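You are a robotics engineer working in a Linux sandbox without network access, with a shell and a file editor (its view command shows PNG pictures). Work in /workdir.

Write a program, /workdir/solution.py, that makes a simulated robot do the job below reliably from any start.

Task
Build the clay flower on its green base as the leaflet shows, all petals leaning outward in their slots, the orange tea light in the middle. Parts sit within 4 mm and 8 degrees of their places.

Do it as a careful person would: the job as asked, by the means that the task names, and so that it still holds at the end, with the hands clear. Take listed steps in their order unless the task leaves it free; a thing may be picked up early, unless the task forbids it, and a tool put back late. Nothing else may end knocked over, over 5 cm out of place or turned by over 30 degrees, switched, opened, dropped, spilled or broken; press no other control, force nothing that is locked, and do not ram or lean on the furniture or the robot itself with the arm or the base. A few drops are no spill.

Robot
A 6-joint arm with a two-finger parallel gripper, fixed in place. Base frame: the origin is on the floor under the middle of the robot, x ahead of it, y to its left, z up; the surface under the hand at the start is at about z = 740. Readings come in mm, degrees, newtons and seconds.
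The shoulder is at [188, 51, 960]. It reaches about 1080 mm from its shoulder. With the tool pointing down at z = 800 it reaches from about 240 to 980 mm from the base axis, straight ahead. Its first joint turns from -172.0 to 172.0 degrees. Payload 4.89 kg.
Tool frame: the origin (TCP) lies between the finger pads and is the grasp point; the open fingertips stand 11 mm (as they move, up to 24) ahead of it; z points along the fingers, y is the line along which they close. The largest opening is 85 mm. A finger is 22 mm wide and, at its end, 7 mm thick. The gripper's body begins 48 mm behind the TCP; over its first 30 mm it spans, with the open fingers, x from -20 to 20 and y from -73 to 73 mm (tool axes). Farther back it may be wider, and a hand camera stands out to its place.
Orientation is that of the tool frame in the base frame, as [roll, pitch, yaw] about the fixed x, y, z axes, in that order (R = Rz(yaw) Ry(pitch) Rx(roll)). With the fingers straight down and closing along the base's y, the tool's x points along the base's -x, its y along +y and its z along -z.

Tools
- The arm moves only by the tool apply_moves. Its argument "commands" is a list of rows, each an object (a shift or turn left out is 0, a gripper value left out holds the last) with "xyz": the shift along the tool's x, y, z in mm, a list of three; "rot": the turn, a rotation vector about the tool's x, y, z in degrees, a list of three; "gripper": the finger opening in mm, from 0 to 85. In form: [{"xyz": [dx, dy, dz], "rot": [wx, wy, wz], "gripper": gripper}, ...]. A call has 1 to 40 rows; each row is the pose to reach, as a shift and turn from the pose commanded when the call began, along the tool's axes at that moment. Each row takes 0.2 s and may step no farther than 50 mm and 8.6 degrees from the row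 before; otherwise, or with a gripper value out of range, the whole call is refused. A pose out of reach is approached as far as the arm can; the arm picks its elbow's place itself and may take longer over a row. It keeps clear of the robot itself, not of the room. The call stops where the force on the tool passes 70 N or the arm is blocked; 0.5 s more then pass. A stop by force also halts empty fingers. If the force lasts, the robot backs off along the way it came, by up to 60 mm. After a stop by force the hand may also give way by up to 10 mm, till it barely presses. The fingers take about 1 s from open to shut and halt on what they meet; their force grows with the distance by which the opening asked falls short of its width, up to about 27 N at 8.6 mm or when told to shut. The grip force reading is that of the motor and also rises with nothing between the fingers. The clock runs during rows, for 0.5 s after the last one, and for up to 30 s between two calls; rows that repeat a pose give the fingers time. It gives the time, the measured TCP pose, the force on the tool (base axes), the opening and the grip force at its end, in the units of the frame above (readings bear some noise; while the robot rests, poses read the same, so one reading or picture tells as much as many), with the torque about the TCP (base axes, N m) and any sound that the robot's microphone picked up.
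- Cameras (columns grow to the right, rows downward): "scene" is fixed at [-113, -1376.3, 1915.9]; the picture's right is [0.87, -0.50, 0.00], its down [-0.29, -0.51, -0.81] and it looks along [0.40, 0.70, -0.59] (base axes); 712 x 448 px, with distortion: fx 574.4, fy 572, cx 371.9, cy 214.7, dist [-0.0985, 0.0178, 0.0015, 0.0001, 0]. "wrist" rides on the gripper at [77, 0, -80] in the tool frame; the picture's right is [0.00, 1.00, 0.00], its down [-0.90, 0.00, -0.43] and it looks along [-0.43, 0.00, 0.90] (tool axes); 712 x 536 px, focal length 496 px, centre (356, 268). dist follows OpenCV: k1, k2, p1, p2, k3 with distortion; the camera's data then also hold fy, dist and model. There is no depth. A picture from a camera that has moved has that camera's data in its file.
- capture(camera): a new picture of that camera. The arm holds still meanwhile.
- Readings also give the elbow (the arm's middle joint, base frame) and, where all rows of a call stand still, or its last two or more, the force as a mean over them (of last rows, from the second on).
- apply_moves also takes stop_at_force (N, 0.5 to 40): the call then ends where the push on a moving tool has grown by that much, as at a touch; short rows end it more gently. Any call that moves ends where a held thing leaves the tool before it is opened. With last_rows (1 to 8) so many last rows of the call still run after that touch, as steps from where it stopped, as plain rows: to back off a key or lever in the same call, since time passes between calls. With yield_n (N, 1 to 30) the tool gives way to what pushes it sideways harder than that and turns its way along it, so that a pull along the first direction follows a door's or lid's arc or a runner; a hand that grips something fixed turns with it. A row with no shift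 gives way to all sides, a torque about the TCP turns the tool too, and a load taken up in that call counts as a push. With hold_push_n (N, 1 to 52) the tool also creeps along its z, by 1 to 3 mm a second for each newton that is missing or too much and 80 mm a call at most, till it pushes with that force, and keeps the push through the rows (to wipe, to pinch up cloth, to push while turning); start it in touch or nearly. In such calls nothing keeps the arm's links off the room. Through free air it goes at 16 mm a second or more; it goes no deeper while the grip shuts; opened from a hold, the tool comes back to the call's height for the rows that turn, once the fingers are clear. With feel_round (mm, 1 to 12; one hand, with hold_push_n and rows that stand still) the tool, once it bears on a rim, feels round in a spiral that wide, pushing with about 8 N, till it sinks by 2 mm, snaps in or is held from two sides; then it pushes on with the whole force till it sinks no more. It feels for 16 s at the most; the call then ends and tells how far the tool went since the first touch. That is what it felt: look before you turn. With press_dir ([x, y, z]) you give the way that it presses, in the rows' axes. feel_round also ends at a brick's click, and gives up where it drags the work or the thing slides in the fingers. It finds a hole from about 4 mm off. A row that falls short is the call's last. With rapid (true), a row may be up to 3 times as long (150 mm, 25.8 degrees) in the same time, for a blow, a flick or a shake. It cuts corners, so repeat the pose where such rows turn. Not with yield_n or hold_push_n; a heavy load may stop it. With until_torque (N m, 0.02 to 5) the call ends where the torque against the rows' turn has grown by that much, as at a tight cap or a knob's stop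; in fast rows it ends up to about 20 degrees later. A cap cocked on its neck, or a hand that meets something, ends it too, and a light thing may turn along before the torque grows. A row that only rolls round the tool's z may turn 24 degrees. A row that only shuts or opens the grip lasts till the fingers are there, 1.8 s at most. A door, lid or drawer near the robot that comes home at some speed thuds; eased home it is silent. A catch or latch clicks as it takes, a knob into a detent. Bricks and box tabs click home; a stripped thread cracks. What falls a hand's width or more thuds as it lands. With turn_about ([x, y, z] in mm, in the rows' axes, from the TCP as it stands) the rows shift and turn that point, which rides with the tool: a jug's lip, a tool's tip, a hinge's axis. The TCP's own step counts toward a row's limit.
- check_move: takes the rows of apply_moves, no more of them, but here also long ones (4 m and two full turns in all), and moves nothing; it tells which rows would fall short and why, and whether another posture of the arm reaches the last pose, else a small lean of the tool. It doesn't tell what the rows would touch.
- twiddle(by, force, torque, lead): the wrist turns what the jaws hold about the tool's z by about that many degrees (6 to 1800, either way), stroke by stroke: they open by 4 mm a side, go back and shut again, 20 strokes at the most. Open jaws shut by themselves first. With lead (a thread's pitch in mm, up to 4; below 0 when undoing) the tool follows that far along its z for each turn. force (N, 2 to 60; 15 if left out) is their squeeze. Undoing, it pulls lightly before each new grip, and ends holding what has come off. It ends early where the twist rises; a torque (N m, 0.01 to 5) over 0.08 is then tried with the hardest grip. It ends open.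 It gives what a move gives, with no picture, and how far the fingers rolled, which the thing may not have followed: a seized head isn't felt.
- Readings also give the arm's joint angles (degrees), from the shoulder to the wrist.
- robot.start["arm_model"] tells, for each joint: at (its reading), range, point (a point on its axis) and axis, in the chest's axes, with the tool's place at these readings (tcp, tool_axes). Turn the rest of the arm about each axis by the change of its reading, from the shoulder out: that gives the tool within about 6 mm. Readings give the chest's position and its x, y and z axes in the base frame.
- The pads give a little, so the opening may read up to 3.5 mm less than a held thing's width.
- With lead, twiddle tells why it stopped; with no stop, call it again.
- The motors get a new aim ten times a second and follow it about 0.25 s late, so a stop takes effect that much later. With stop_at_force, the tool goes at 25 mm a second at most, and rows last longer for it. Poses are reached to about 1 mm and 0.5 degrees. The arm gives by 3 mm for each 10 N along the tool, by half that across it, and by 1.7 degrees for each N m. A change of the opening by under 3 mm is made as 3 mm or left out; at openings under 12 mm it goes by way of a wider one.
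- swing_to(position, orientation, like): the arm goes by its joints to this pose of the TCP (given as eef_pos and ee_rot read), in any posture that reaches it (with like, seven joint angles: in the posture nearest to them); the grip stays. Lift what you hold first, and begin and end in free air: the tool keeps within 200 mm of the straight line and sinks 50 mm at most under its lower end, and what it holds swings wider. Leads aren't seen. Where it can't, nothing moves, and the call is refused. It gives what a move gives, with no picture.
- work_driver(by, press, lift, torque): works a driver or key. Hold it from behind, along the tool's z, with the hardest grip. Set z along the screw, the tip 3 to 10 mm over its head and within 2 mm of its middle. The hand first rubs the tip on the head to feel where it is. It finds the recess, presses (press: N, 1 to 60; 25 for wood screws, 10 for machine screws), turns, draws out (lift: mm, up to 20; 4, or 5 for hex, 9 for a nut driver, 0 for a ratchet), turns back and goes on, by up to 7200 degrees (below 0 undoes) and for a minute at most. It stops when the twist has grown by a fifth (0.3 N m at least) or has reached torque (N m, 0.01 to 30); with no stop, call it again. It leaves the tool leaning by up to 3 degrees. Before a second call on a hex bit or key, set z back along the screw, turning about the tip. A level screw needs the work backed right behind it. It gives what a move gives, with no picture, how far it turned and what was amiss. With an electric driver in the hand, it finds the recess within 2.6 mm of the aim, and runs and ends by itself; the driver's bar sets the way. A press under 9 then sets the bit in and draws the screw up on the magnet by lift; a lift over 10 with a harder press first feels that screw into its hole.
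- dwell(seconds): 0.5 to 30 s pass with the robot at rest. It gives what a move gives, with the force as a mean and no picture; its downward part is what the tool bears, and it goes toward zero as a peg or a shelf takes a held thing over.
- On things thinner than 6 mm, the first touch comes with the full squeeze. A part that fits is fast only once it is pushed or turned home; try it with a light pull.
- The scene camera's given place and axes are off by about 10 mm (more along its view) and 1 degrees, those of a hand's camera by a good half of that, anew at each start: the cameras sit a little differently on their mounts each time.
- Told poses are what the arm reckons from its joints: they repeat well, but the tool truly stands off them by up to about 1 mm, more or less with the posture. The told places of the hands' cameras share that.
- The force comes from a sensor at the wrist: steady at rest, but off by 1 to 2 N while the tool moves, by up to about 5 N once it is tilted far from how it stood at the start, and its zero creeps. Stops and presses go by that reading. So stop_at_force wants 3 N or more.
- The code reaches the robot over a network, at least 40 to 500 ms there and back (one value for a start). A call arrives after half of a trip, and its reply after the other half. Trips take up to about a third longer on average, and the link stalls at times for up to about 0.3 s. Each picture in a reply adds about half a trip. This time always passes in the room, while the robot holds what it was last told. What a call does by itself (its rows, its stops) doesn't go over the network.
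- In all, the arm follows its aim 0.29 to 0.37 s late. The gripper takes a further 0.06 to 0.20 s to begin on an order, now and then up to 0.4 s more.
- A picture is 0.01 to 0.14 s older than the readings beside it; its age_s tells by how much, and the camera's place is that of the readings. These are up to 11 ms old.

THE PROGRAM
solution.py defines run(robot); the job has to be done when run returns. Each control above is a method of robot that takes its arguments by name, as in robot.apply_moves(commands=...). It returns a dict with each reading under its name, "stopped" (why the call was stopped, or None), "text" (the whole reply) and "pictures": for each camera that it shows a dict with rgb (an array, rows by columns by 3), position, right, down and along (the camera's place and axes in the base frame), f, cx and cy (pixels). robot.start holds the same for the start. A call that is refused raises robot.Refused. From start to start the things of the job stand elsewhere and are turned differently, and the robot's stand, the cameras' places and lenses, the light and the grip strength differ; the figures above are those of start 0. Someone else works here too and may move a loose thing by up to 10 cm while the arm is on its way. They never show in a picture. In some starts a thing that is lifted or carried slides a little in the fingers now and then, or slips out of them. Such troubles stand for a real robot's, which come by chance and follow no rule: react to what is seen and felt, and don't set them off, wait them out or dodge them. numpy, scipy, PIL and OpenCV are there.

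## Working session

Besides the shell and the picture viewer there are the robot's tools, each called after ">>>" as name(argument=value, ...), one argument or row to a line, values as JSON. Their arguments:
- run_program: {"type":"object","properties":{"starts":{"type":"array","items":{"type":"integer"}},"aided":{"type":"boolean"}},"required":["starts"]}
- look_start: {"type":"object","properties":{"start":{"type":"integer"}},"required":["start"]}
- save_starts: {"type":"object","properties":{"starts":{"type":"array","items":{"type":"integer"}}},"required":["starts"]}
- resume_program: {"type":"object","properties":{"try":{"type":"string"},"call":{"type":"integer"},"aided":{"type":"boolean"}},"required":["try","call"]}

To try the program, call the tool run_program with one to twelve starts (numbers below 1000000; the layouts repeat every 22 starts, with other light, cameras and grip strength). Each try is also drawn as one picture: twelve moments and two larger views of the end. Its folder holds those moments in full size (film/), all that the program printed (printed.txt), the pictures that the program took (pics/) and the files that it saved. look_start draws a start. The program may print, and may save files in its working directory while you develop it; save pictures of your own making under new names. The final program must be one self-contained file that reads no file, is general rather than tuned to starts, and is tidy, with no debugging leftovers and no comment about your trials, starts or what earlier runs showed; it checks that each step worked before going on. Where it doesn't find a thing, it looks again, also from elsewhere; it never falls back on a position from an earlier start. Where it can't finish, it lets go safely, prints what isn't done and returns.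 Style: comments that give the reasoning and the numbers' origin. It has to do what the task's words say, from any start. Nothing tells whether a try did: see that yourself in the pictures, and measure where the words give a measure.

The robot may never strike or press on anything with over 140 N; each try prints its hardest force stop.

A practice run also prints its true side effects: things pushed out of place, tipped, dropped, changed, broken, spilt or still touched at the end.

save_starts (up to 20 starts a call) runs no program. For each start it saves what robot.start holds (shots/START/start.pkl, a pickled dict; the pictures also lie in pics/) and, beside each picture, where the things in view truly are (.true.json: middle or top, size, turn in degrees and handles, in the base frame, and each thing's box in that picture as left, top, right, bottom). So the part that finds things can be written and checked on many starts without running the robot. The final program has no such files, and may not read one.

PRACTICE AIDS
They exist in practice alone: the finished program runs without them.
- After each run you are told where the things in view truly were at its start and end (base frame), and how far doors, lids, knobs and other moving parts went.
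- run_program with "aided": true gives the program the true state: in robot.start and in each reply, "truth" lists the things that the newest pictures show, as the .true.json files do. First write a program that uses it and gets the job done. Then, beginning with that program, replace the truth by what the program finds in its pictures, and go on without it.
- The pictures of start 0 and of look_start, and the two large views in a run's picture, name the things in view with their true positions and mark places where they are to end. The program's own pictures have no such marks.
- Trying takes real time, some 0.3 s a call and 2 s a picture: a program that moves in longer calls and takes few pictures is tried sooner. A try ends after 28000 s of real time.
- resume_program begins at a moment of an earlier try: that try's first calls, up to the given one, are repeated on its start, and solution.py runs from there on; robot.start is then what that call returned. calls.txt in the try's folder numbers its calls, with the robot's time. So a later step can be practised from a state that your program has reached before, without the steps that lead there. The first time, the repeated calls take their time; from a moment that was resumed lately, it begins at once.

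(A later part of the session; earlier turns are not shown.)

View /workdir/tmp/b.png

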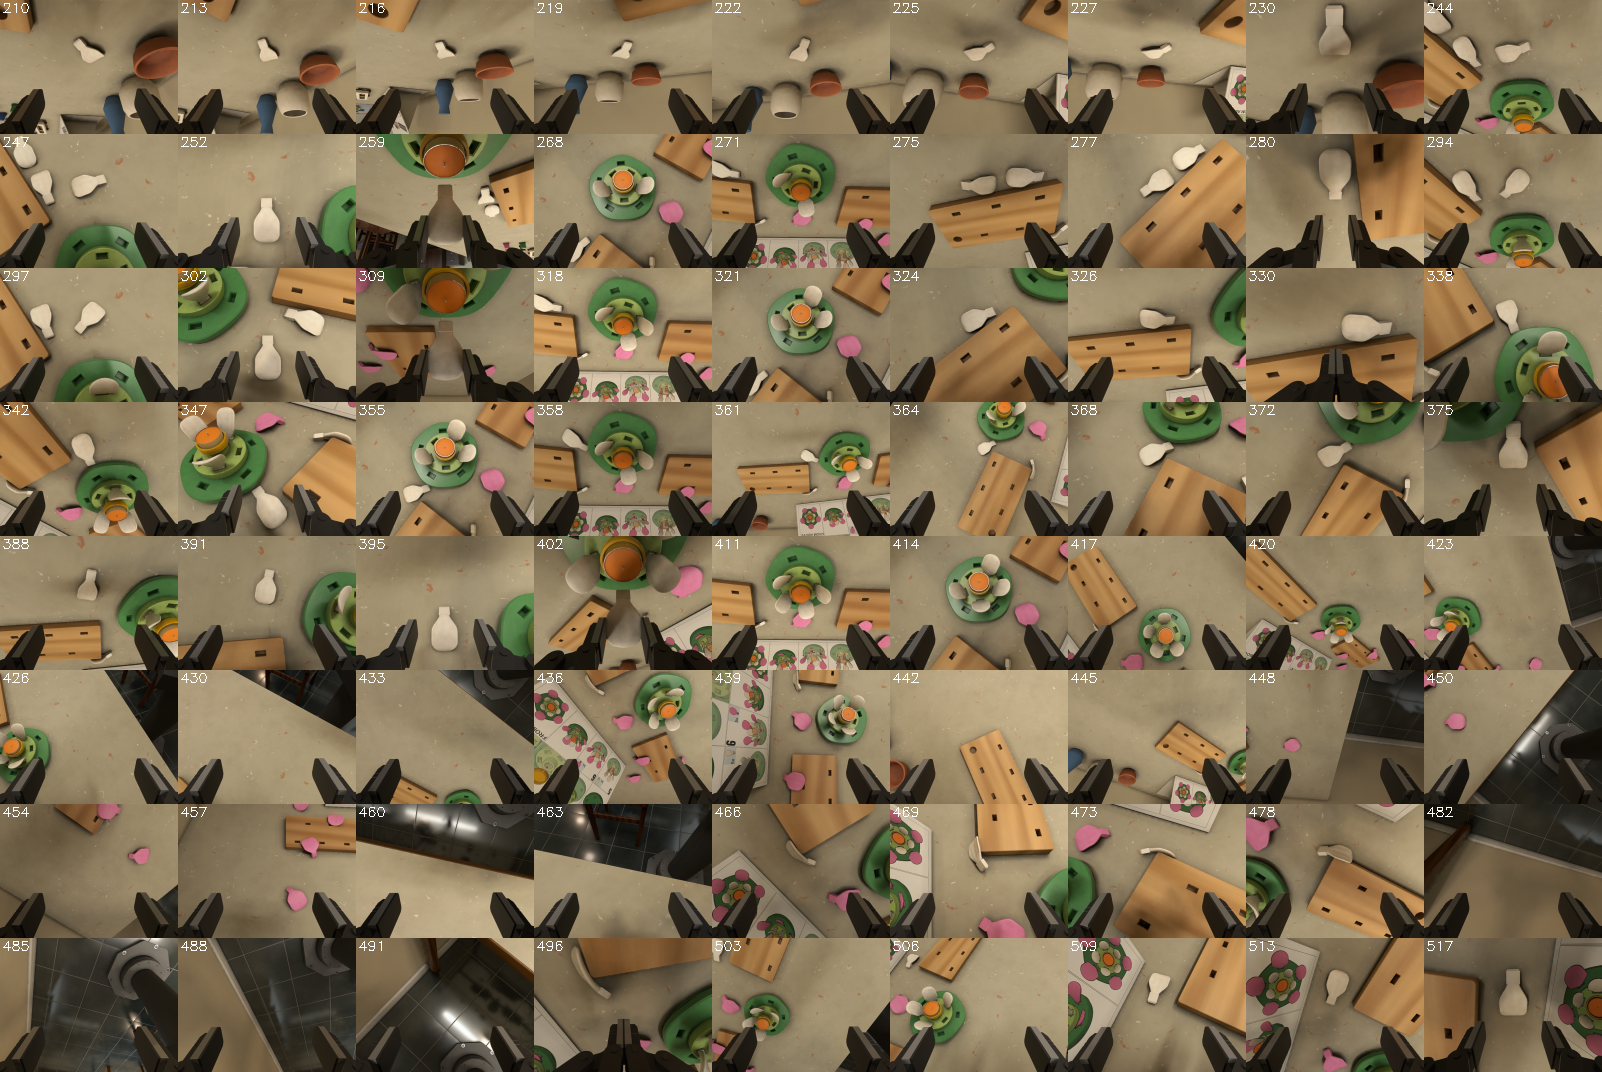

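>>> run_program(
  starts=[440,441,442,443,445,450,451,452,455,457,458],
)

```text
start 440: the program ran to its end; ended at 1051 s after 546 calls; force stops 0; side effects: none; picture: runs/054_start440/film.png
truly, at the start (base frame, mm): clay flower base middle [678.0, -95.0, 756.0], turned 122.0 degrees; clay petal ring middle [322.0, 12.0, 755.0], turned 112.0 degrees; clay candle seat middle [506.0, -411.0, 751.0], turned 147.0 degrees; orange tea light middle [486.0, -71.0, 747.0], turned -178.0 degrees; large clay petal middle [521.0, 373.0, 743.0], turned -50.0 degrees; large clay petal middle [627.0, 70.0, 754.0], turned -15.0 degrees; large clay petal middle [804.0, 331.0, 743.0], turned 99.0 degrees; large clay petal middle [477.0, 87.0, 743.0], turned 141.0 degrees; large clay petal middle [768.0, 67.0, 743.0], turned -175.0 degrees; small clay petal middle [860.0, -334.0, 744.0], turned -116.0 degrees; small clay petal middle [778.0, -299.0, 744.0], turned -151.0 degrees; small clay petal middle [560.0, -259.0, 744.0], turned -68.0 degrees; small clay petal middle [658.0, -600.0, 744.0], turned -163.0 degrees; small clay petal middle [402.0, -276.0, 744.0], turned 64.0 degrees; large petal drying board middle [664.0, 192.0, 750.0], turned -90.0 degrees; flower leaflet middle [917.0, -59.0, 873.0], turned -90.0 degrees
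truly, at the end (base frame, mm): clay flower base middle [678.0, -95.0, 756.0], turned 122.0 degrees; clay petal ring middle [679.0, -94.0, 776.0], turned 122.0 degrees; clay candle seat middle [679.0, -94.0, 793.0], turned -180.0 degrees; orange tea light middle [679.0, -94.0, 805.0], turned -163.0 degrees; large clay petal middle [698.0, -172.0, 772.0], turned -166.0 degrees; large clay petal middle [759.0, -100.0, 772.0], turned -94.0 degrees; large clay petal middle [709.0, -20.0, 772.0], turned -22.0 degrees; large clay petal middle [610.0, -136.0, 772.0], turned 122.0 degrees; large clay petal middle [617.0, -42.0, 772.0], turned 50.0 degrees; small clay petal middle [634.0, -91.0, 791.0], turned 86.0 degrees; small clay petal middle [714.0, -123.0, 791.0], turned -130.0 degrees; small clay petal middle [717.0, -70.0, 791.0], turned -58.0 degrees; small clay petal middle [662.0, -136.0, 791.0], turned 158.0 degrees; small clay petal middle [668.0, -51.0, 791.0], turned 14.0 degrees; flower leaflet middle [917.0, -59.0, 873.0], turned -90.0 degrees; small petal drying board middle [664.0, -348.0, 750.0], turned -90.0 degrees

start 441: the program ran to its end; ended at 1644 s after 705 calls; force stops 0; side effects: none; picture: runs/054_start441/film.png
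truly, at the start (base frame, mm): clay flower base middle [422.0, 567.0, 756.0], turned 129.0 degrees; clay petal ring middle [62.0, 632.0, 755.0], turned 178.0 degrees; clay candle seat middle [504.0, 402.0, 751.0], turned -72.0 degrees; orange tea light middle [526.0, 258.0, 747.0], turned -55.0 degrees; large clay petal middle [209.0, 559.0, 743.0], turned 8.0 degrees; large clay petal middle [254.0, 984.0, 743.0], turned -59.0 degrees; large clay petal middle [341.0, 366.0, 743.0], turned 144.0 degrees; large clay petal middle [406.0, 876.0, 743.0], turned -140.0 degrees; large clay petal middle [109.0, 800.0, 743.0], turned -162.0 degrees; small clay petal middle [854.0, 493.0, 744.0], turned -1.0 degrees; small clay petal middle [663.0, 188.0, 744.0], turned -48.0 degrees; small clay petal middle [764.0, 442.0, 753.0], turned 170.0 degrees; small clay petal middle [519.0, 705.0, 744.0], turned -44.0 degrees; small clay petal middle [605.0, 569.0, 744.0], turned 135.0 degrees; large petal drying board middle [298.0, 782.0, 750.0], turned -45.0 degrees
truly, at the end (base frame, mm): clay flower base middle [422.0, 567.0, 756.0], turned 129.0 degrees; clay petal ring middle [423.0, 568.0, 776.0], turned 131.0 degrees; clay candle seat middle [423.0, 567.0, 793.0], turned -53.0 degrees; orange tea light middle [423.0, 567.0, 805.0], turned -40.0 degrees; large clay petal middle [443.0, 646.0, 772.0], turned -15.0 degrees; large clay petal middle [453.0, 493.0, 772.0], turned -159.0 degrees; large clay petal middle [355.0, 611.0, 772.0], turned 57.0 degrees; large clay petal middle [361.0, 517.0, 772.0], turned 129.0 degrees; large clay petal middle [503.0, 573.0, 772.0], turned -87.0 degrees; small clay petal middle [462.0, 544.0, 791.0], turned -121.0 degrees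; small clay petal middle [378.0, 565.0, 791.0], turned 95.0 degrees; small clay petal middle [413.0, 524.0, 791.0], turned 167.0 degrees; small clay petal middle [458.0, 597.0, 791.0], turned -49.0 degrees; small clay petal middle [406.0, 609.0, 791.0], turned 23.0 degrees; large petal drying board middle [298.0, 782.0, 750.0], turned -45.0 degrees; flower leaflet middle [676.0, 746.0, 873.0], turned -50.0 degrees
A small petal has slipped out of the fingers; looking for it.

start 442: the program ran to its end; ended at 945 s after 440 calls; force stops 0; side effects: none; picture: runs/054_start442/film.png
truly, at the start (base frame, mm): clay flower base middle [495.0, 551.0, 756.0], turned 133.0 degrees; clay petal ring middle [453.0, 382.0, 755.0], turned 43.0 degrees; clay candle seat middle [956.0, 393.0, 751.0], turned 102.0 degrees; orange tea light middle [532.0, 311.0, 747.0], turned -120.0 degrees; large clay petal middle [383.0, 886.0, 754.0], turned 118.0 degrees; large clay petal middle [226.0, 435.0, 743.0], turned 180.0 degrees; large clay petal middle [215.0, 647.0, 743.0], turned -17.0 degrees; large clay petal middle [435.0, 832.0, 753.0], turned 92.0 degrees; large clay petal middle [321.0, 623.0, 743.0], turned 85.0 degrees; small clay petal middle [771.0, 215.0, 744.0], turned -55.0 degrees; small clay petal middle [516.0, 219.0, 744.0], turned 44.0 degrees; small clay petal middle [677.0, 567.0, 744.0], turned 43.0 degrees; small clay petal middle [552.0, 710.0, 744.0], turned 49.0 degrees; small clay petal middle [878.0, 546.0, 744.0], turned -89.0 degrees
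truly, at the end (base frame, mm): clay flower base middle [495.0, 551.0, 756.0], turned 133.0 degrees; clay petal ring middle [496.0, 552.0, 776.0], turned 61.0 degrees; clay candle seat middle [496.0, 552.0, 793.0], turned 122.0 degrees; orange tea light middle [496.0, 552.0, 805.0], turned -111.0 degrees; large clay petal middle [438.0, 497.0, 772.0], turned 133.0 degrees; large clay petal middle [426.0, 591.0, 772.0], turned 61.0 degrees; large clay petal middle [511.0, 631.0, 772.0], turned -11.0 degrees; large clay petal middle [531.0, 479.0, 772.0], turned -155.0 degrees; large clay petal middle [576.0, 563.0, 772.0], turned -83.0 degrees; small clay petal middle [452.0, 547.0, 791.0], turned 97.0 degrees; small clay petal middle [477.0, 593.0, 791.0], turned 25.0 degrees; small clay petal middle [535.0, 530.0, 791.0], turned -119.0 degrees; small clay petal middle [529.0, 583.0, 791.0], turned -47.0 degrees; small clay petal middle [487.0, 508.0, 791.0], turned 169.0 degrees; small petal drying board middle [750.0, 401.0, 750.0], turned -45.0 degrees; flower leaflet middle [688.0, 815.0, 873.0], turned -44.0 degrees
A large petal has slipped out of the fingers; looking for it.

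start 443: the program ran to its end; ended at 890 s after 420 calls; force stops 0; side effects: none; picture: runs/054_start443/film.png
truly, at the start (base frame, mm): clay flower base middle [482.0, 581.0, 756.0], turned -130.0 degrees; clay petal ring middle [204.0, 579.0, 755.0], turned -178.0 degrees; clay candle seat middle [749.0, 484.0, 751.0], turned -40.0 degrees; orange tea light middle [465.0, 328.0, 747.0], turned 54.0 degrees; large clay petal middle [390.0, 444.0, 743.0], turned 135.0 degrees; large clay petal middle [100.0, 859.0, 743.0], turned 82.0 degrees; large clay petal middle [359.0, 695.0, 753.0], turned -84.0 degrees; large clay petal middle [265.0, 872.0, 755.0], turned -124.0 degrees; large clay petal middle [111.0, 698.0, 743.0], turned 88.0 degrees; small clay petal middle [470.0, 372.0, 744.0], turned 109.0 degrees; small clay petal middle [871.0, 425.0, 744.0], turned -118.0 degrees; small clay petal middle [640.0, 220.0, 744.0], turned -79.0 degrees; small clay petal middle [327.0, 472.0, 744.0], turned -102.0 degrees; small clay petal middle [554.0, 274.0, 744.0], turned 137.0 degrees; small petal drying board middle [680.0, 400.0, 750.0], turned -45.0 degrees; flower leaflet middle [710.0, 729.0, 873.0], turned -43.0 degrees
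truly, at the end (base frame, mm): clay flower base middle [482.0, 581.0, 756.0], turned -130.0 degrees; clay petal ring middle [481.0, 582.0, 776.0], turned 156.0 degrees; clay candle seat middle [481.0, 581.0, 793.0], turned -32.0 degrees; orange tea light middle [481.0, 582.0, 805.0], turned 37.0 degrees; large clay petal middle [549.0, 624.0, 772.0], turned -58.0 degrees; large clay petal middle [451.0, 507.0, 772.0], turned 158.0 degrees; large clay petal middle [461.0, 660.0, 772.0], turned 14.0 degrees; large clay petal middle [401.0, 587.0, 772.0], turned 86.0 degrees; large clay petal middle [543.0, 530.0, 772.0], turned -130.0 degrees; small clay petal middle [448.0, 612.0, 791.0], turned 48.0 degrees; small clay petal middle [443.0, 559.0, 791.0], turned 121.0 degrees; small clay petal middle [499.0, 623.0, 791.0], turned -24.0 degrees; small clay petal middle [491.0, 538.0, 791.0], turned -168.0 degrees; small clay petal middle [526.0, 577.0, 791.0], turned -96.0 degrees; flower leaflet middle [710.0, 729.0, 873.0], turned -43.0 degrees; small petal drying board middle [680.0, 400.0, 750.0], turned -45.0 degrees

start 445: the program ran to its end; ended at 1128 s after 530 calls; force stops 0; side effects: none; picture: runs/054_start445/film.png
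truly, at the start (base frame, mm): clay flower base middle [355.0, 626.0, 756.0], turned -46.0 degrees; clay petal ring middle [134.0, 591.0, 755.0], turned 88.0 degrees; clay candle seat middle [518.0, 605.0, 751.0], turned -26.0 degrees; orange tea light middle [469.0, 762.0, 747.0], turned 48.0 degrees; large clay petal middle [119.0, 973.0, 753.0], turned -88.0 degrees; large clay petal middle [21.0, 891.0, 743.0], turned 25.0 degrees; large clay petal middle [269.0, 521.0, 743.0], turned -80.0 degrees; large clay petal middle [291.0, 912.0, 753.0], turned 171.0 degrees; large clay petal middle [406.0, 823.0, 743.0], turned 38.0 degrees; small clay petal middle [494.0, 309.0, 744.0], turned 81.0 degrees; small clay petal middle [385.0, 346.0, 744.0], turned -113.0 degrees; small clay petal middle [564.0, 690.0, 744.0], turned -39.0 degrees; small clay petal middle [727.0, 510.0, 744.0], turned 141.0 degrees; small clay petal middle [431.0, 472.0, 744.0], turned -76.0 degrees
truly, at the end (base frame, mm): clay flower base middle [355.0, 626.0, 756.0], turned -46.0 degrees; clay petal ring middle [353.0, 625.0, 776.0], turned 98.0 degrees; clay candle seat middle [353.0, 624.0, 793.0], turned -88.0 degrees; orange tea light middle [354.0, 624.0, 805.0], turned 44.0 degrees; large clay petal middle [340.0, 546.0, 772.0], turned 170.0 degrees; large clay petal middle [425.0, 588.0, 772.0], turned -118.0 degrees; large clay petal middle [411.0, 681.0, 772.0], turned -46.0 degrees; large clay petal middle [318.0, 697.0, 772.0], turned 26.0 degrees; large clay petal middle [274.0, 614.0, 772.0], turned 98.0 degrees; small clay petal middle [314.0, 646.0, 791.0], turned 62.0 degrees; small clay petal middle [373.0, 584.0, 791.0], turned -154.0 degrees; small clay petal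 middle [321.0, 594.0, 791.0], turned 134.0 degrees; small clay petal middle [398.0, 631.0, 791.0], turned -82.0 degrees; small clay petal middle [361.0, 669.0, 791.0], turned -10.0 degrees; small petal drying board middle [609.0, 471.0, 750.0], turned -45.0 degrees; large petal drying board middle [214.0, 886.0, 750.0], turned -45.0 degrees

start 450: the program ran to its end; ended at 1116 s after 512 calls; force stops 0; side effects: none; picture: runs/054_start450/film.png
truly, at the start (base frame, mm): clay flower base middle [452.0, 476.0, 756.0], turned -168.0 degrees; clay petal ring middle [484.0, 659.0, 755.0], turned -118.0 degrees; clay candle seat middle [635.0, -4.0, 751.0], turned 62.0 degrees; orange tea light middle [881.0, 126.0, 747.0], turned 48.0 degrees; large clay petal middle [641.0, 836.0, 753.0], turned 128.0 degrees; large clay petal middle [718.0, 368.0, 743.0], turned -162.0 degrees; large clay petal middle [599.0, 579.0, 753.0], turned -16.0 degrees; large clay petal middle [491.0, 759.0, 743.0], turned -172.0 degrees; large clay petal middle [795.0, 767.0, 743.0], turned 3.0 degrees; small clay petal middle [619.0, 386.0, 744.0], turned 97.0 degrees; small clay petal middle [584.0, 452.0, 744.0], turned -1.0 degrees; small clay petal middle [763.0, 252.0, 744.0], turned 40.0 degrees; small clay petal middle [797.0, -15.0, 744.0], turned -37.0 degrees; small clay petal middle [513.0, 177.0, 744.0], turned -48.0 degrees
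truly, at the end (base frame, mm): clay flower base middle [452.0, 476.0, 756.0], turned -168.0 degrees; clay petal ring middle [452.0, 477.0, 776.0], turned -96.0 degrees; clay candle seat middle [452.0, 477.0, 793.0], turned 51.0 degrees; orange tea light middle [452.0, 477.0, 805.0], turned 36.0 degrees; large clay petal middle [468.0, 399.0, 772.0], turned -168.0 degrees; large clay petal middle [485.0, 551.0, 772.0], turned -24.0 degrees; large clay petal middle [392.0, 532.0, 772.0], turned 48.0 degrees; large clay petal middle [532.0, 469.0, 772.0], turned -96.0 degrees; large clay petal middle [382.0, 437.0, 772.0], turned 120.0 degrees; small clay petal middle [407.0, 482.0, 791.0], turned 84.0 degrees; small clay petal middle [491.0, 500.0, 791.0], turned -60.0 degrees; small clay petal middle [486.0, 447.0, 791.0], turned -132.0 degrees; small clay petal middle [443.0, 521.0, 791.0], turned 12.0 degrees; small clay petal middle [433.0, 436.0, 791.0], turned 156.0 degrees; large petal drying board middle [669.0, 703.0, 750.0], turned -91.0 degrees; flower leaflet middle [917.0, 393.0, 873.0], turned -91.0 degrees
A large petal has slipped out of the fingers; looking for it.

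start 451: the program ran to its end; ended at 839 s after 411 calls; force stops 0; side effects: none; picture: runs/054_start451/film.png
truly, at the start (base frame, mm): clay flower base middle [695.0, 220.0, 756.0], turned -52.0 degrees; clay petal ring middle [471.0, 191.0, 755.0], turned -128.0 degrees; clay candle seat middle [868.0, -21.0, 751.0], turned 122.0 degrees; orange tea light middle [761.0, 363.0, 747.0], turned -111.0 degrees; large clay petal middle [413.0, 441.0, 743.0], turned -59.0 degrees; large clay petal middle [593.0, 343.0, 753.0], turned 11.0 degrees; large clay petal middle [666.0, 627.0, 743.0], turned 36.0 degrees; large clay petal middle [573.0, 660.0, 743.0], turned 60.0 degrees; large clay petal middle [398.0, 282.0, 743.0], turned -55.0 degrees; small clay petal middle [720.0, -74.0, 744.0], turned -119.0 degrees; small clay petal middle [1043.0, -50.0, 744.0], turned 105.0 degrees; small clay petal middle [598.0, 49.0, 744.0], turned 47.0 degrees; small clay petal middle [888.0, -75.0, 744.0], turned 33.0 degrees; small clay petal middle [1037.0, 125.0, 744.0], turned 118.0 degrees
truly, at the end (base frame, mm): clay flower base middle [696.0, 220.0, 756.0], turned -51.0 degrees; clay petal ring middle [695.0, 218.0, 776.0], turned -122.0 degrees; clay candle seat middle [694.0, 218.0, 793.0], turned 151.0 degrees; orange tea light middle [694.0, 218.0, 805.0], turned -113.0 degrees; large clay petal middle [674.0, 141.0, 772.0], turned 165.0 degrees; large clay petal middle [757.0, 270.0, 772.0], turned -51.0 degrees; large clay petal middle [615.0, 214.0, 772.0], turned 93.0 degrees; large clay petal middle [666.0, 294.0, 772.0], turned 21.0 degrees; large clay petal middle [763.0, 175.0, 772.0], turned -123.0 degrees; small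 clay petal middle [740.0, 221.0, 791.0], turned -86.0 degrees; small clay petal middle [706.0, 262.0, 791.0], turned -14.0 degrees; small clay petal middle [657.0, 242.0, 791.0], turned 58.0 degrees; small clay petal middle [712.0, 177.0, 791.0], turned -158.0 degrees; small clay petal middle [660.0, 190.0, 791.0], turned 130.0 degrees; small petal drying board middle [927.0, 82.0, 750.0], turned -45.0 degrees; flower leaflet middle [951.0, 391.0, 873.0], turned -41.0 degrees

start 452: the program ran to its end; ended at 1095 s after 521 calls; force stops 0; side effects: none; picture: runs/054_start452/film.png
truly, at the start (base frame, mm): clay flower base middle [596.0, -380.0, 756.0], turned 102.0 degrees; clay petal ring middle [485.0, -203.0, 755.0], turned -73.0 degrees; clay candle seat middle [616.0, -842.0, 751.0], turned 148.0 degrees; orange tea light middle [760.0, -481.0, 747.0], turned 98.0 degrees; large clay petal middle [458.0, 21.0, 743.0], turned 113.0 degrees; large clay petal middle [345.0, -132.0, 743.0], turned 151.0 degrees; large clay petal middle [787.0, -42.0, 743.0], turned 110.0 degrees; large clay petal middle [742.0, -294.0, 743.0], turned 118.0 degrees; large clay petal middle [503.0, -72.0, 743.0], turned 88.0 degrees; small clay petal middle [427.0, -342.0, 744.0], turned -81.0 degrees; small clay petal middle [751.0, -420.0, 744.0], turned -141.0 degrees; small clay petal middle [768.0, -636.0, 744.0], turned 82.0 degrees; small clay petal middle [350.0, -477.0, 744.0], turned 3.0 degrees; small clay petal middle [529.0, -555.0, 744.0], turned -106.0 degrees; large petal drying board middle [663.0, -108.0, 750.0], turned -90.0 degrees
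truly, at the end (base frame, mm): clay flower base middle [596.0, -380.0, 756.0], turned 102.0 degrees; clay petal ring middle [598.0, -379.0, 776.0], turned -114.0 degrees; clay candle seat middle [598.0, -379.0, 793.0], turned -40.0 degrees; orange tea light middle [598.0, -379.0, 805.0], turned 96.0 degrees; large clay petal middle [519.0, -397.0, 772.0], turned 102.0 degrees; large clay petal middle [590.0, -459.0, 772.0], turned 174.0 degrees; large clay petal middle [651.0, -319.0, 772.0], turned -42.0 degrees; large clay petal middle [672.0, -411.0, 772.0], turned -114.0 degrees; large clay petal middle [557.0, -310.0, 772.0], turned 30.0 degrees; small clay petal middle [621.0, -418.0, 791.0], turned -150.0 degrees; small clay petal middle [602.0, -334.0, 791.0], turned -6.0 degrees; small clay petal middle [568.0, -413.0, 791.0], turned 138.0 degrees; small clay petal middle [642.0, -370.0, 791.0], turned -78.0 degrees; small clay petal middle [557.0, -361.0, 791.0], turned 66.0 degrees; large petal drying board middle [663.0, -108.0, 750.0], turned -90.0 degrees; flower leaflet middle [910.0, -369.0, 873.0], turned -91.0 degrees
A small petal has slipped out of the fingers; looking for it.

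start 455: the program ran to its end; ended at 890 s after 390 calls; force stops 0; side effects: none; picture: runs/054_start455/film.png
truly, at the start (base frame, mm): clay flower base middle [382.0, 379.0, 756.0], turned 137.0 degrees; clay petal ring middle [306.0, 583.0, 755.0], turned -144.0 degrees; clay candle seat middle [872.0, 167.0, 751.0], turned 133.0 degrees; orange tea light middle [807.0, 500.0, 747.0], turned -136.0 degrees; large clay petal middle [156.0, 752.0, 743.0], turned 83.0 degrees; large clay petal middle [419.0, 541.0, 743.0], turned 68.0 degrees; large clay petal middle [554.0, 530.0, 743.0], turned 11.0 degrees; large clay petal middle [461.0, 740.0, 753.0], turned 82.0 degrees; large clay petal middle [169.0, 608.0, 743.0], turned 88.0 degrees; small clay petal middle [509.0, 267.0, 744.0], turned -96.0 degrees; small clay petal middle [481.0, 575.0, 744.0], turned 120.0 degrees; small clay petal middle [503.0, 472.0, 744.0], turned -56.0 degrees; small clay petal middle [573.0, 224.0, 744.0], turned 173.0 degrees; small clay petal middle [697.0, 197.0, 744.0], turned 11.0 degrees
truly, at the end (base frame, mm): clay flower base middle [383.0, 379.0, 756.0], turned 137.0 degrees; clay petal ring middle [384.0, 381.0, 776.0], turned -151.0 degrees; clay candle seat middle [383.0, 380.0, 793.0], turned 160.0 degrees; orange tea light middle [384.0, 381.0, 805.0], turned -146.0 degrees; large clay petal middle [394.0, 460.0, 772.0], turned -7.0 degrees; large clay petal middle [422.0, 310.0, 772.0], turned -151.0 degrees; large clay petal middle [462.0, 395.0, 772.0], turned -79.0 degrees; large clay petal middle [328.0, 322.0, 772.0], turned 137.0 degrees; large clay petal middle [311.0, 415.0, 772.0], turned 65.0 degrees; small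 clay petal middle [339.0, 373.0, 791.0], turned 101.0 degrees; small clay petal middle [378.0, 336.0, 791.0], turned 173.0 degrees; small clay petal middle [415.0, 413.0, 791.0], turned -43.0 degrees; small clay petal middle [424.0, 362.0, 791.0], turned -116.0 degrees; small clay petal middle [362.0, 420.0, 791.0], turned 29.0 degrees; small petal drying board middle [715.0, 365.0, 750.0], turned -45.0 degrees; large petal drying board middle [361.0, 735.0, 750.0], turned -43.0 degrees

start 457: the program ran to its end; ended at 932 s after 465 calls; force stops 0; side effects: none; picture: runs/054_start457/film.png
truly, at the start (base frame, mm): clay flower base middle [140.0, 604.0, 756.0], turned -80.0 degrees; clay petal ring middle [428.0, 445.0, 755.0], turned 112.0 degrees; clay candle seat middle [511.0, 331.0, 751.0], turned 76.0 degrees; orange tea light middle [608.0, 305.0, 747.0], turned 126.0 degrees; large clay petal middle [180.0, 948.0, 743.0], turned -158.0 degrees; large clay petal middle [543.0, 723.0, 743.0], turned 72.0 degrees; large clay petal middle [263.0, 850.0, 754.0], turned -47.0 degrees; large clay petal middle [274.0, 732.0, 743.0], turned -89.0 degrees; large clay petal middle [113.0, 913.0, 743.0], turned 47.0 degrees; small clay petal middle [464.0, 640.0, 744.0], turned -25.0 degrees; small clay petal middle [475.0, 551.0, 744.0], turned 116.0 degrees; small clay petal middle [552.0, 597.0, 744.0], turned -139.0 degrees; small clay petal middle [344.0, 633.0, 744.0], turned -118.0 degrees; small clay petal middle [808.0, 578.0, 744.0], turned 106.0 degrees; small petal drying board middle [679.0, 471.0, 750.0], turned -45.0 degrees
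truly, at the end (base frame, mm): clay flower base middle [140.0, 604.0, 756.0], turned -80.0 degrees; clay petal ring middle [139.0, 604.0, 776.0], turned 136.0 degrees; clay candle seat middle [139.0, 604.0, 793.0], turned 137.0 degrees; orange tea light middle [139.0, 603.0, 805.0], turned -180.0 degrees; large clay petal middle [67.0, 640.0, 772.0], turned 64.0 degrees; large clay petal middle [177.0, 533.0, 772.0], turned -152.0 degrees; large clay petal middle [83.0, 546.0, 772.0], turned 136.0 degrees; large clay petal middle [150.0, 683.0, 772.0], turned -8.0 degrees; large clay petal middle [218.0, 618.0, 772.0], turned -80.0 degrees; small clay petal middle [118.0, 644.0, 791.0], turned 28.0 degrees; small clay petal middle [95.0, 597.0, 791.0], turned 100.0 degrees; small clay petal middle [171.0, 636.0, 791.0], turned -44.0 degrees; small clay petal middle [180.0, 584.0, 791.0], turned -116.0 degrees; small clay petal middle [133.0, 559.0, 791.0], turned 172.0 degrees; large petal drying board middle [345.0, 857.0, 750.0], turned -46.0 degrees

start 458: the program ran to its end; ended at 906 s after 424 calls; force stops 0; side effects: none; picture: runs/054_start458/film.png
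truly, at the start (base frame, mm): clay flower base middle [421.0, 551.0, 756.0], turned -32.0 degrees; clay petal ring middle [179.0, 568.0, 755.0], turned -29.0 degrees; clay candle seat middle [505.0, 408.0, 751.0], turned -123.0 degrees; orange tea light middle [616.0, 271.0, 747.0], turned 25.0 degrees; large clay petal middle [113.0, 700.0, 743.0], turned 5.0 degrees; large clay petal middle [576.0, 606.0, 743.0], turned 166.0 degrees; large clay petal middle [88.0, 851.0, 743.0], turned 77.0 degrees; large clay petal middle [277.0, 948.0, 753.0], turned 165.0 degrees; large clay petal middle [407.0, 795.0, 753.0], turned 142.0 degrees; small clay petal middle [765.0, 450.0, 744.0], turned 16.0 degrees; small clay petal middle [862.0, 407.0, 744.0], turned -156.0 degrees; small clay petal middle [348.0, 339.0, 744.0], turned 115.0 degrees; small clay petal middle [485.0, 327.0, 744.0], turned 55.0 degrees; small clay petal middle [932.0, 352.0, 744.0], turned -71.0 degrees; large petal drying board middle [312.0, 786.0, 750.0], turned -48.0 degrees
truly, at the end (base frame, mm): clay flower base middle [421.0, 551.0, 756.0], turned -32.0 degrees; clay petal ring middle [420.0, 550.0, 776.0], turned -32.0 degrees; clay candle seat middle [420.0, 550.0, 793.0], turned -96.0 degrees; orange tea light middle [420.0, 550.0, 805.0], turned 56.0 degrees; large clay petal middle [498.0, 531.0, 772.0], turned -104.0 degrees; large clay petal middle [462.0, 618.0, 772.0], turned -32.0 degrees; large clay petal middle [427.0, 470.0, 772.0], turned -176.0 degrees; large clay petal middle [368.0, 611.0, 772.0], turned 40.0 degrees; large clay petal middle [346.0, 519.0, 772.0], turned 112.0 degrees; small clay petal middle [397.0, 512.0, 791.0], turned 148.0 degrees; small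 clay petal middle [462.0, 567.0, 791.0], turned -68.0 degrees; small clay petal middle [417.0, 595.0, 791.0], turned 4.0 degrees; small clay petal middle [377.0, 561.0, 791.0], turned 76.0 degrees; small clay petal middle [449.0, 516.0, 791.0], turned -140.0 degrees; large petal drying board middle [312.0, 786.0, 750.0], turned -48.0 degrees; small petal drying board middle [680.0, 400.0, 750.0], turned -45.0 degrees
```

View /workdir/runs/054_start441/film.png

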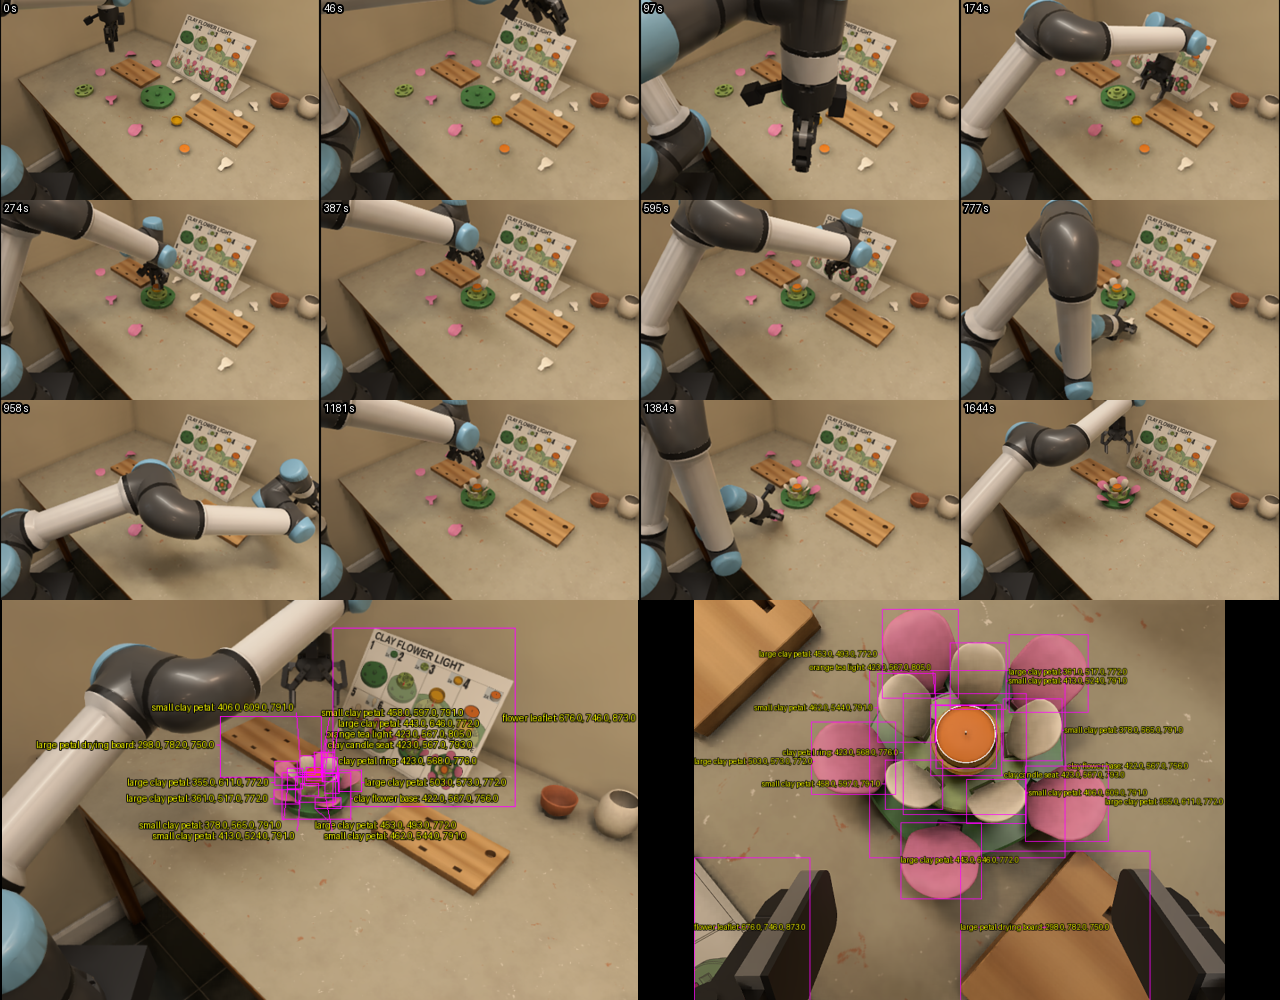

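```bash
cd /workdir && md5sum solution.py tmp/final.py runs/05[34]_*/solution.py | cut -d' ' -f1 | sort | uniq -c; grep -n -i "NOTE\|open(\|pickle\|imread\|imwrite\|truth\|dbg\|sys\.\|trial\|start [0-9]\|earlier run\|debug\|sleep" solution.py; grep -n "^import\|^from\|print(" solution.py; cat runs/05[34]_*/printed.txt | sort | uniq -c; python -c "import solution; print(solution.run)"
```

```text
     25 97371400dcf88b20636bd77f4846c065
11:import collections
12:import contextlib
13:import copy
14:import functools
15:import itertools
17:import cv2
18:import numpy as np
19:from scipy.ndimage import map_coordinates
20:from scipy.spatial import ConvexHull
21:from scipy.spatial.transform import Rotation
1856:                print(f"A {shape.name} has slipped out of the fingers; looking for it.")
1859:                print("The arm is held up on its way; backing off.")
1868:        print(f"Not done: {trouble}.")
1870:            print(f"Not built in: {shape.count - len(self.world.built(shape))} x {shape.name}")
      2 A large petal has slipped out of the fingers; looking for it.
      7 A small petal has slipped out of the fingers; looking for it.
<function run at 0x7fc61ba4a200>
```

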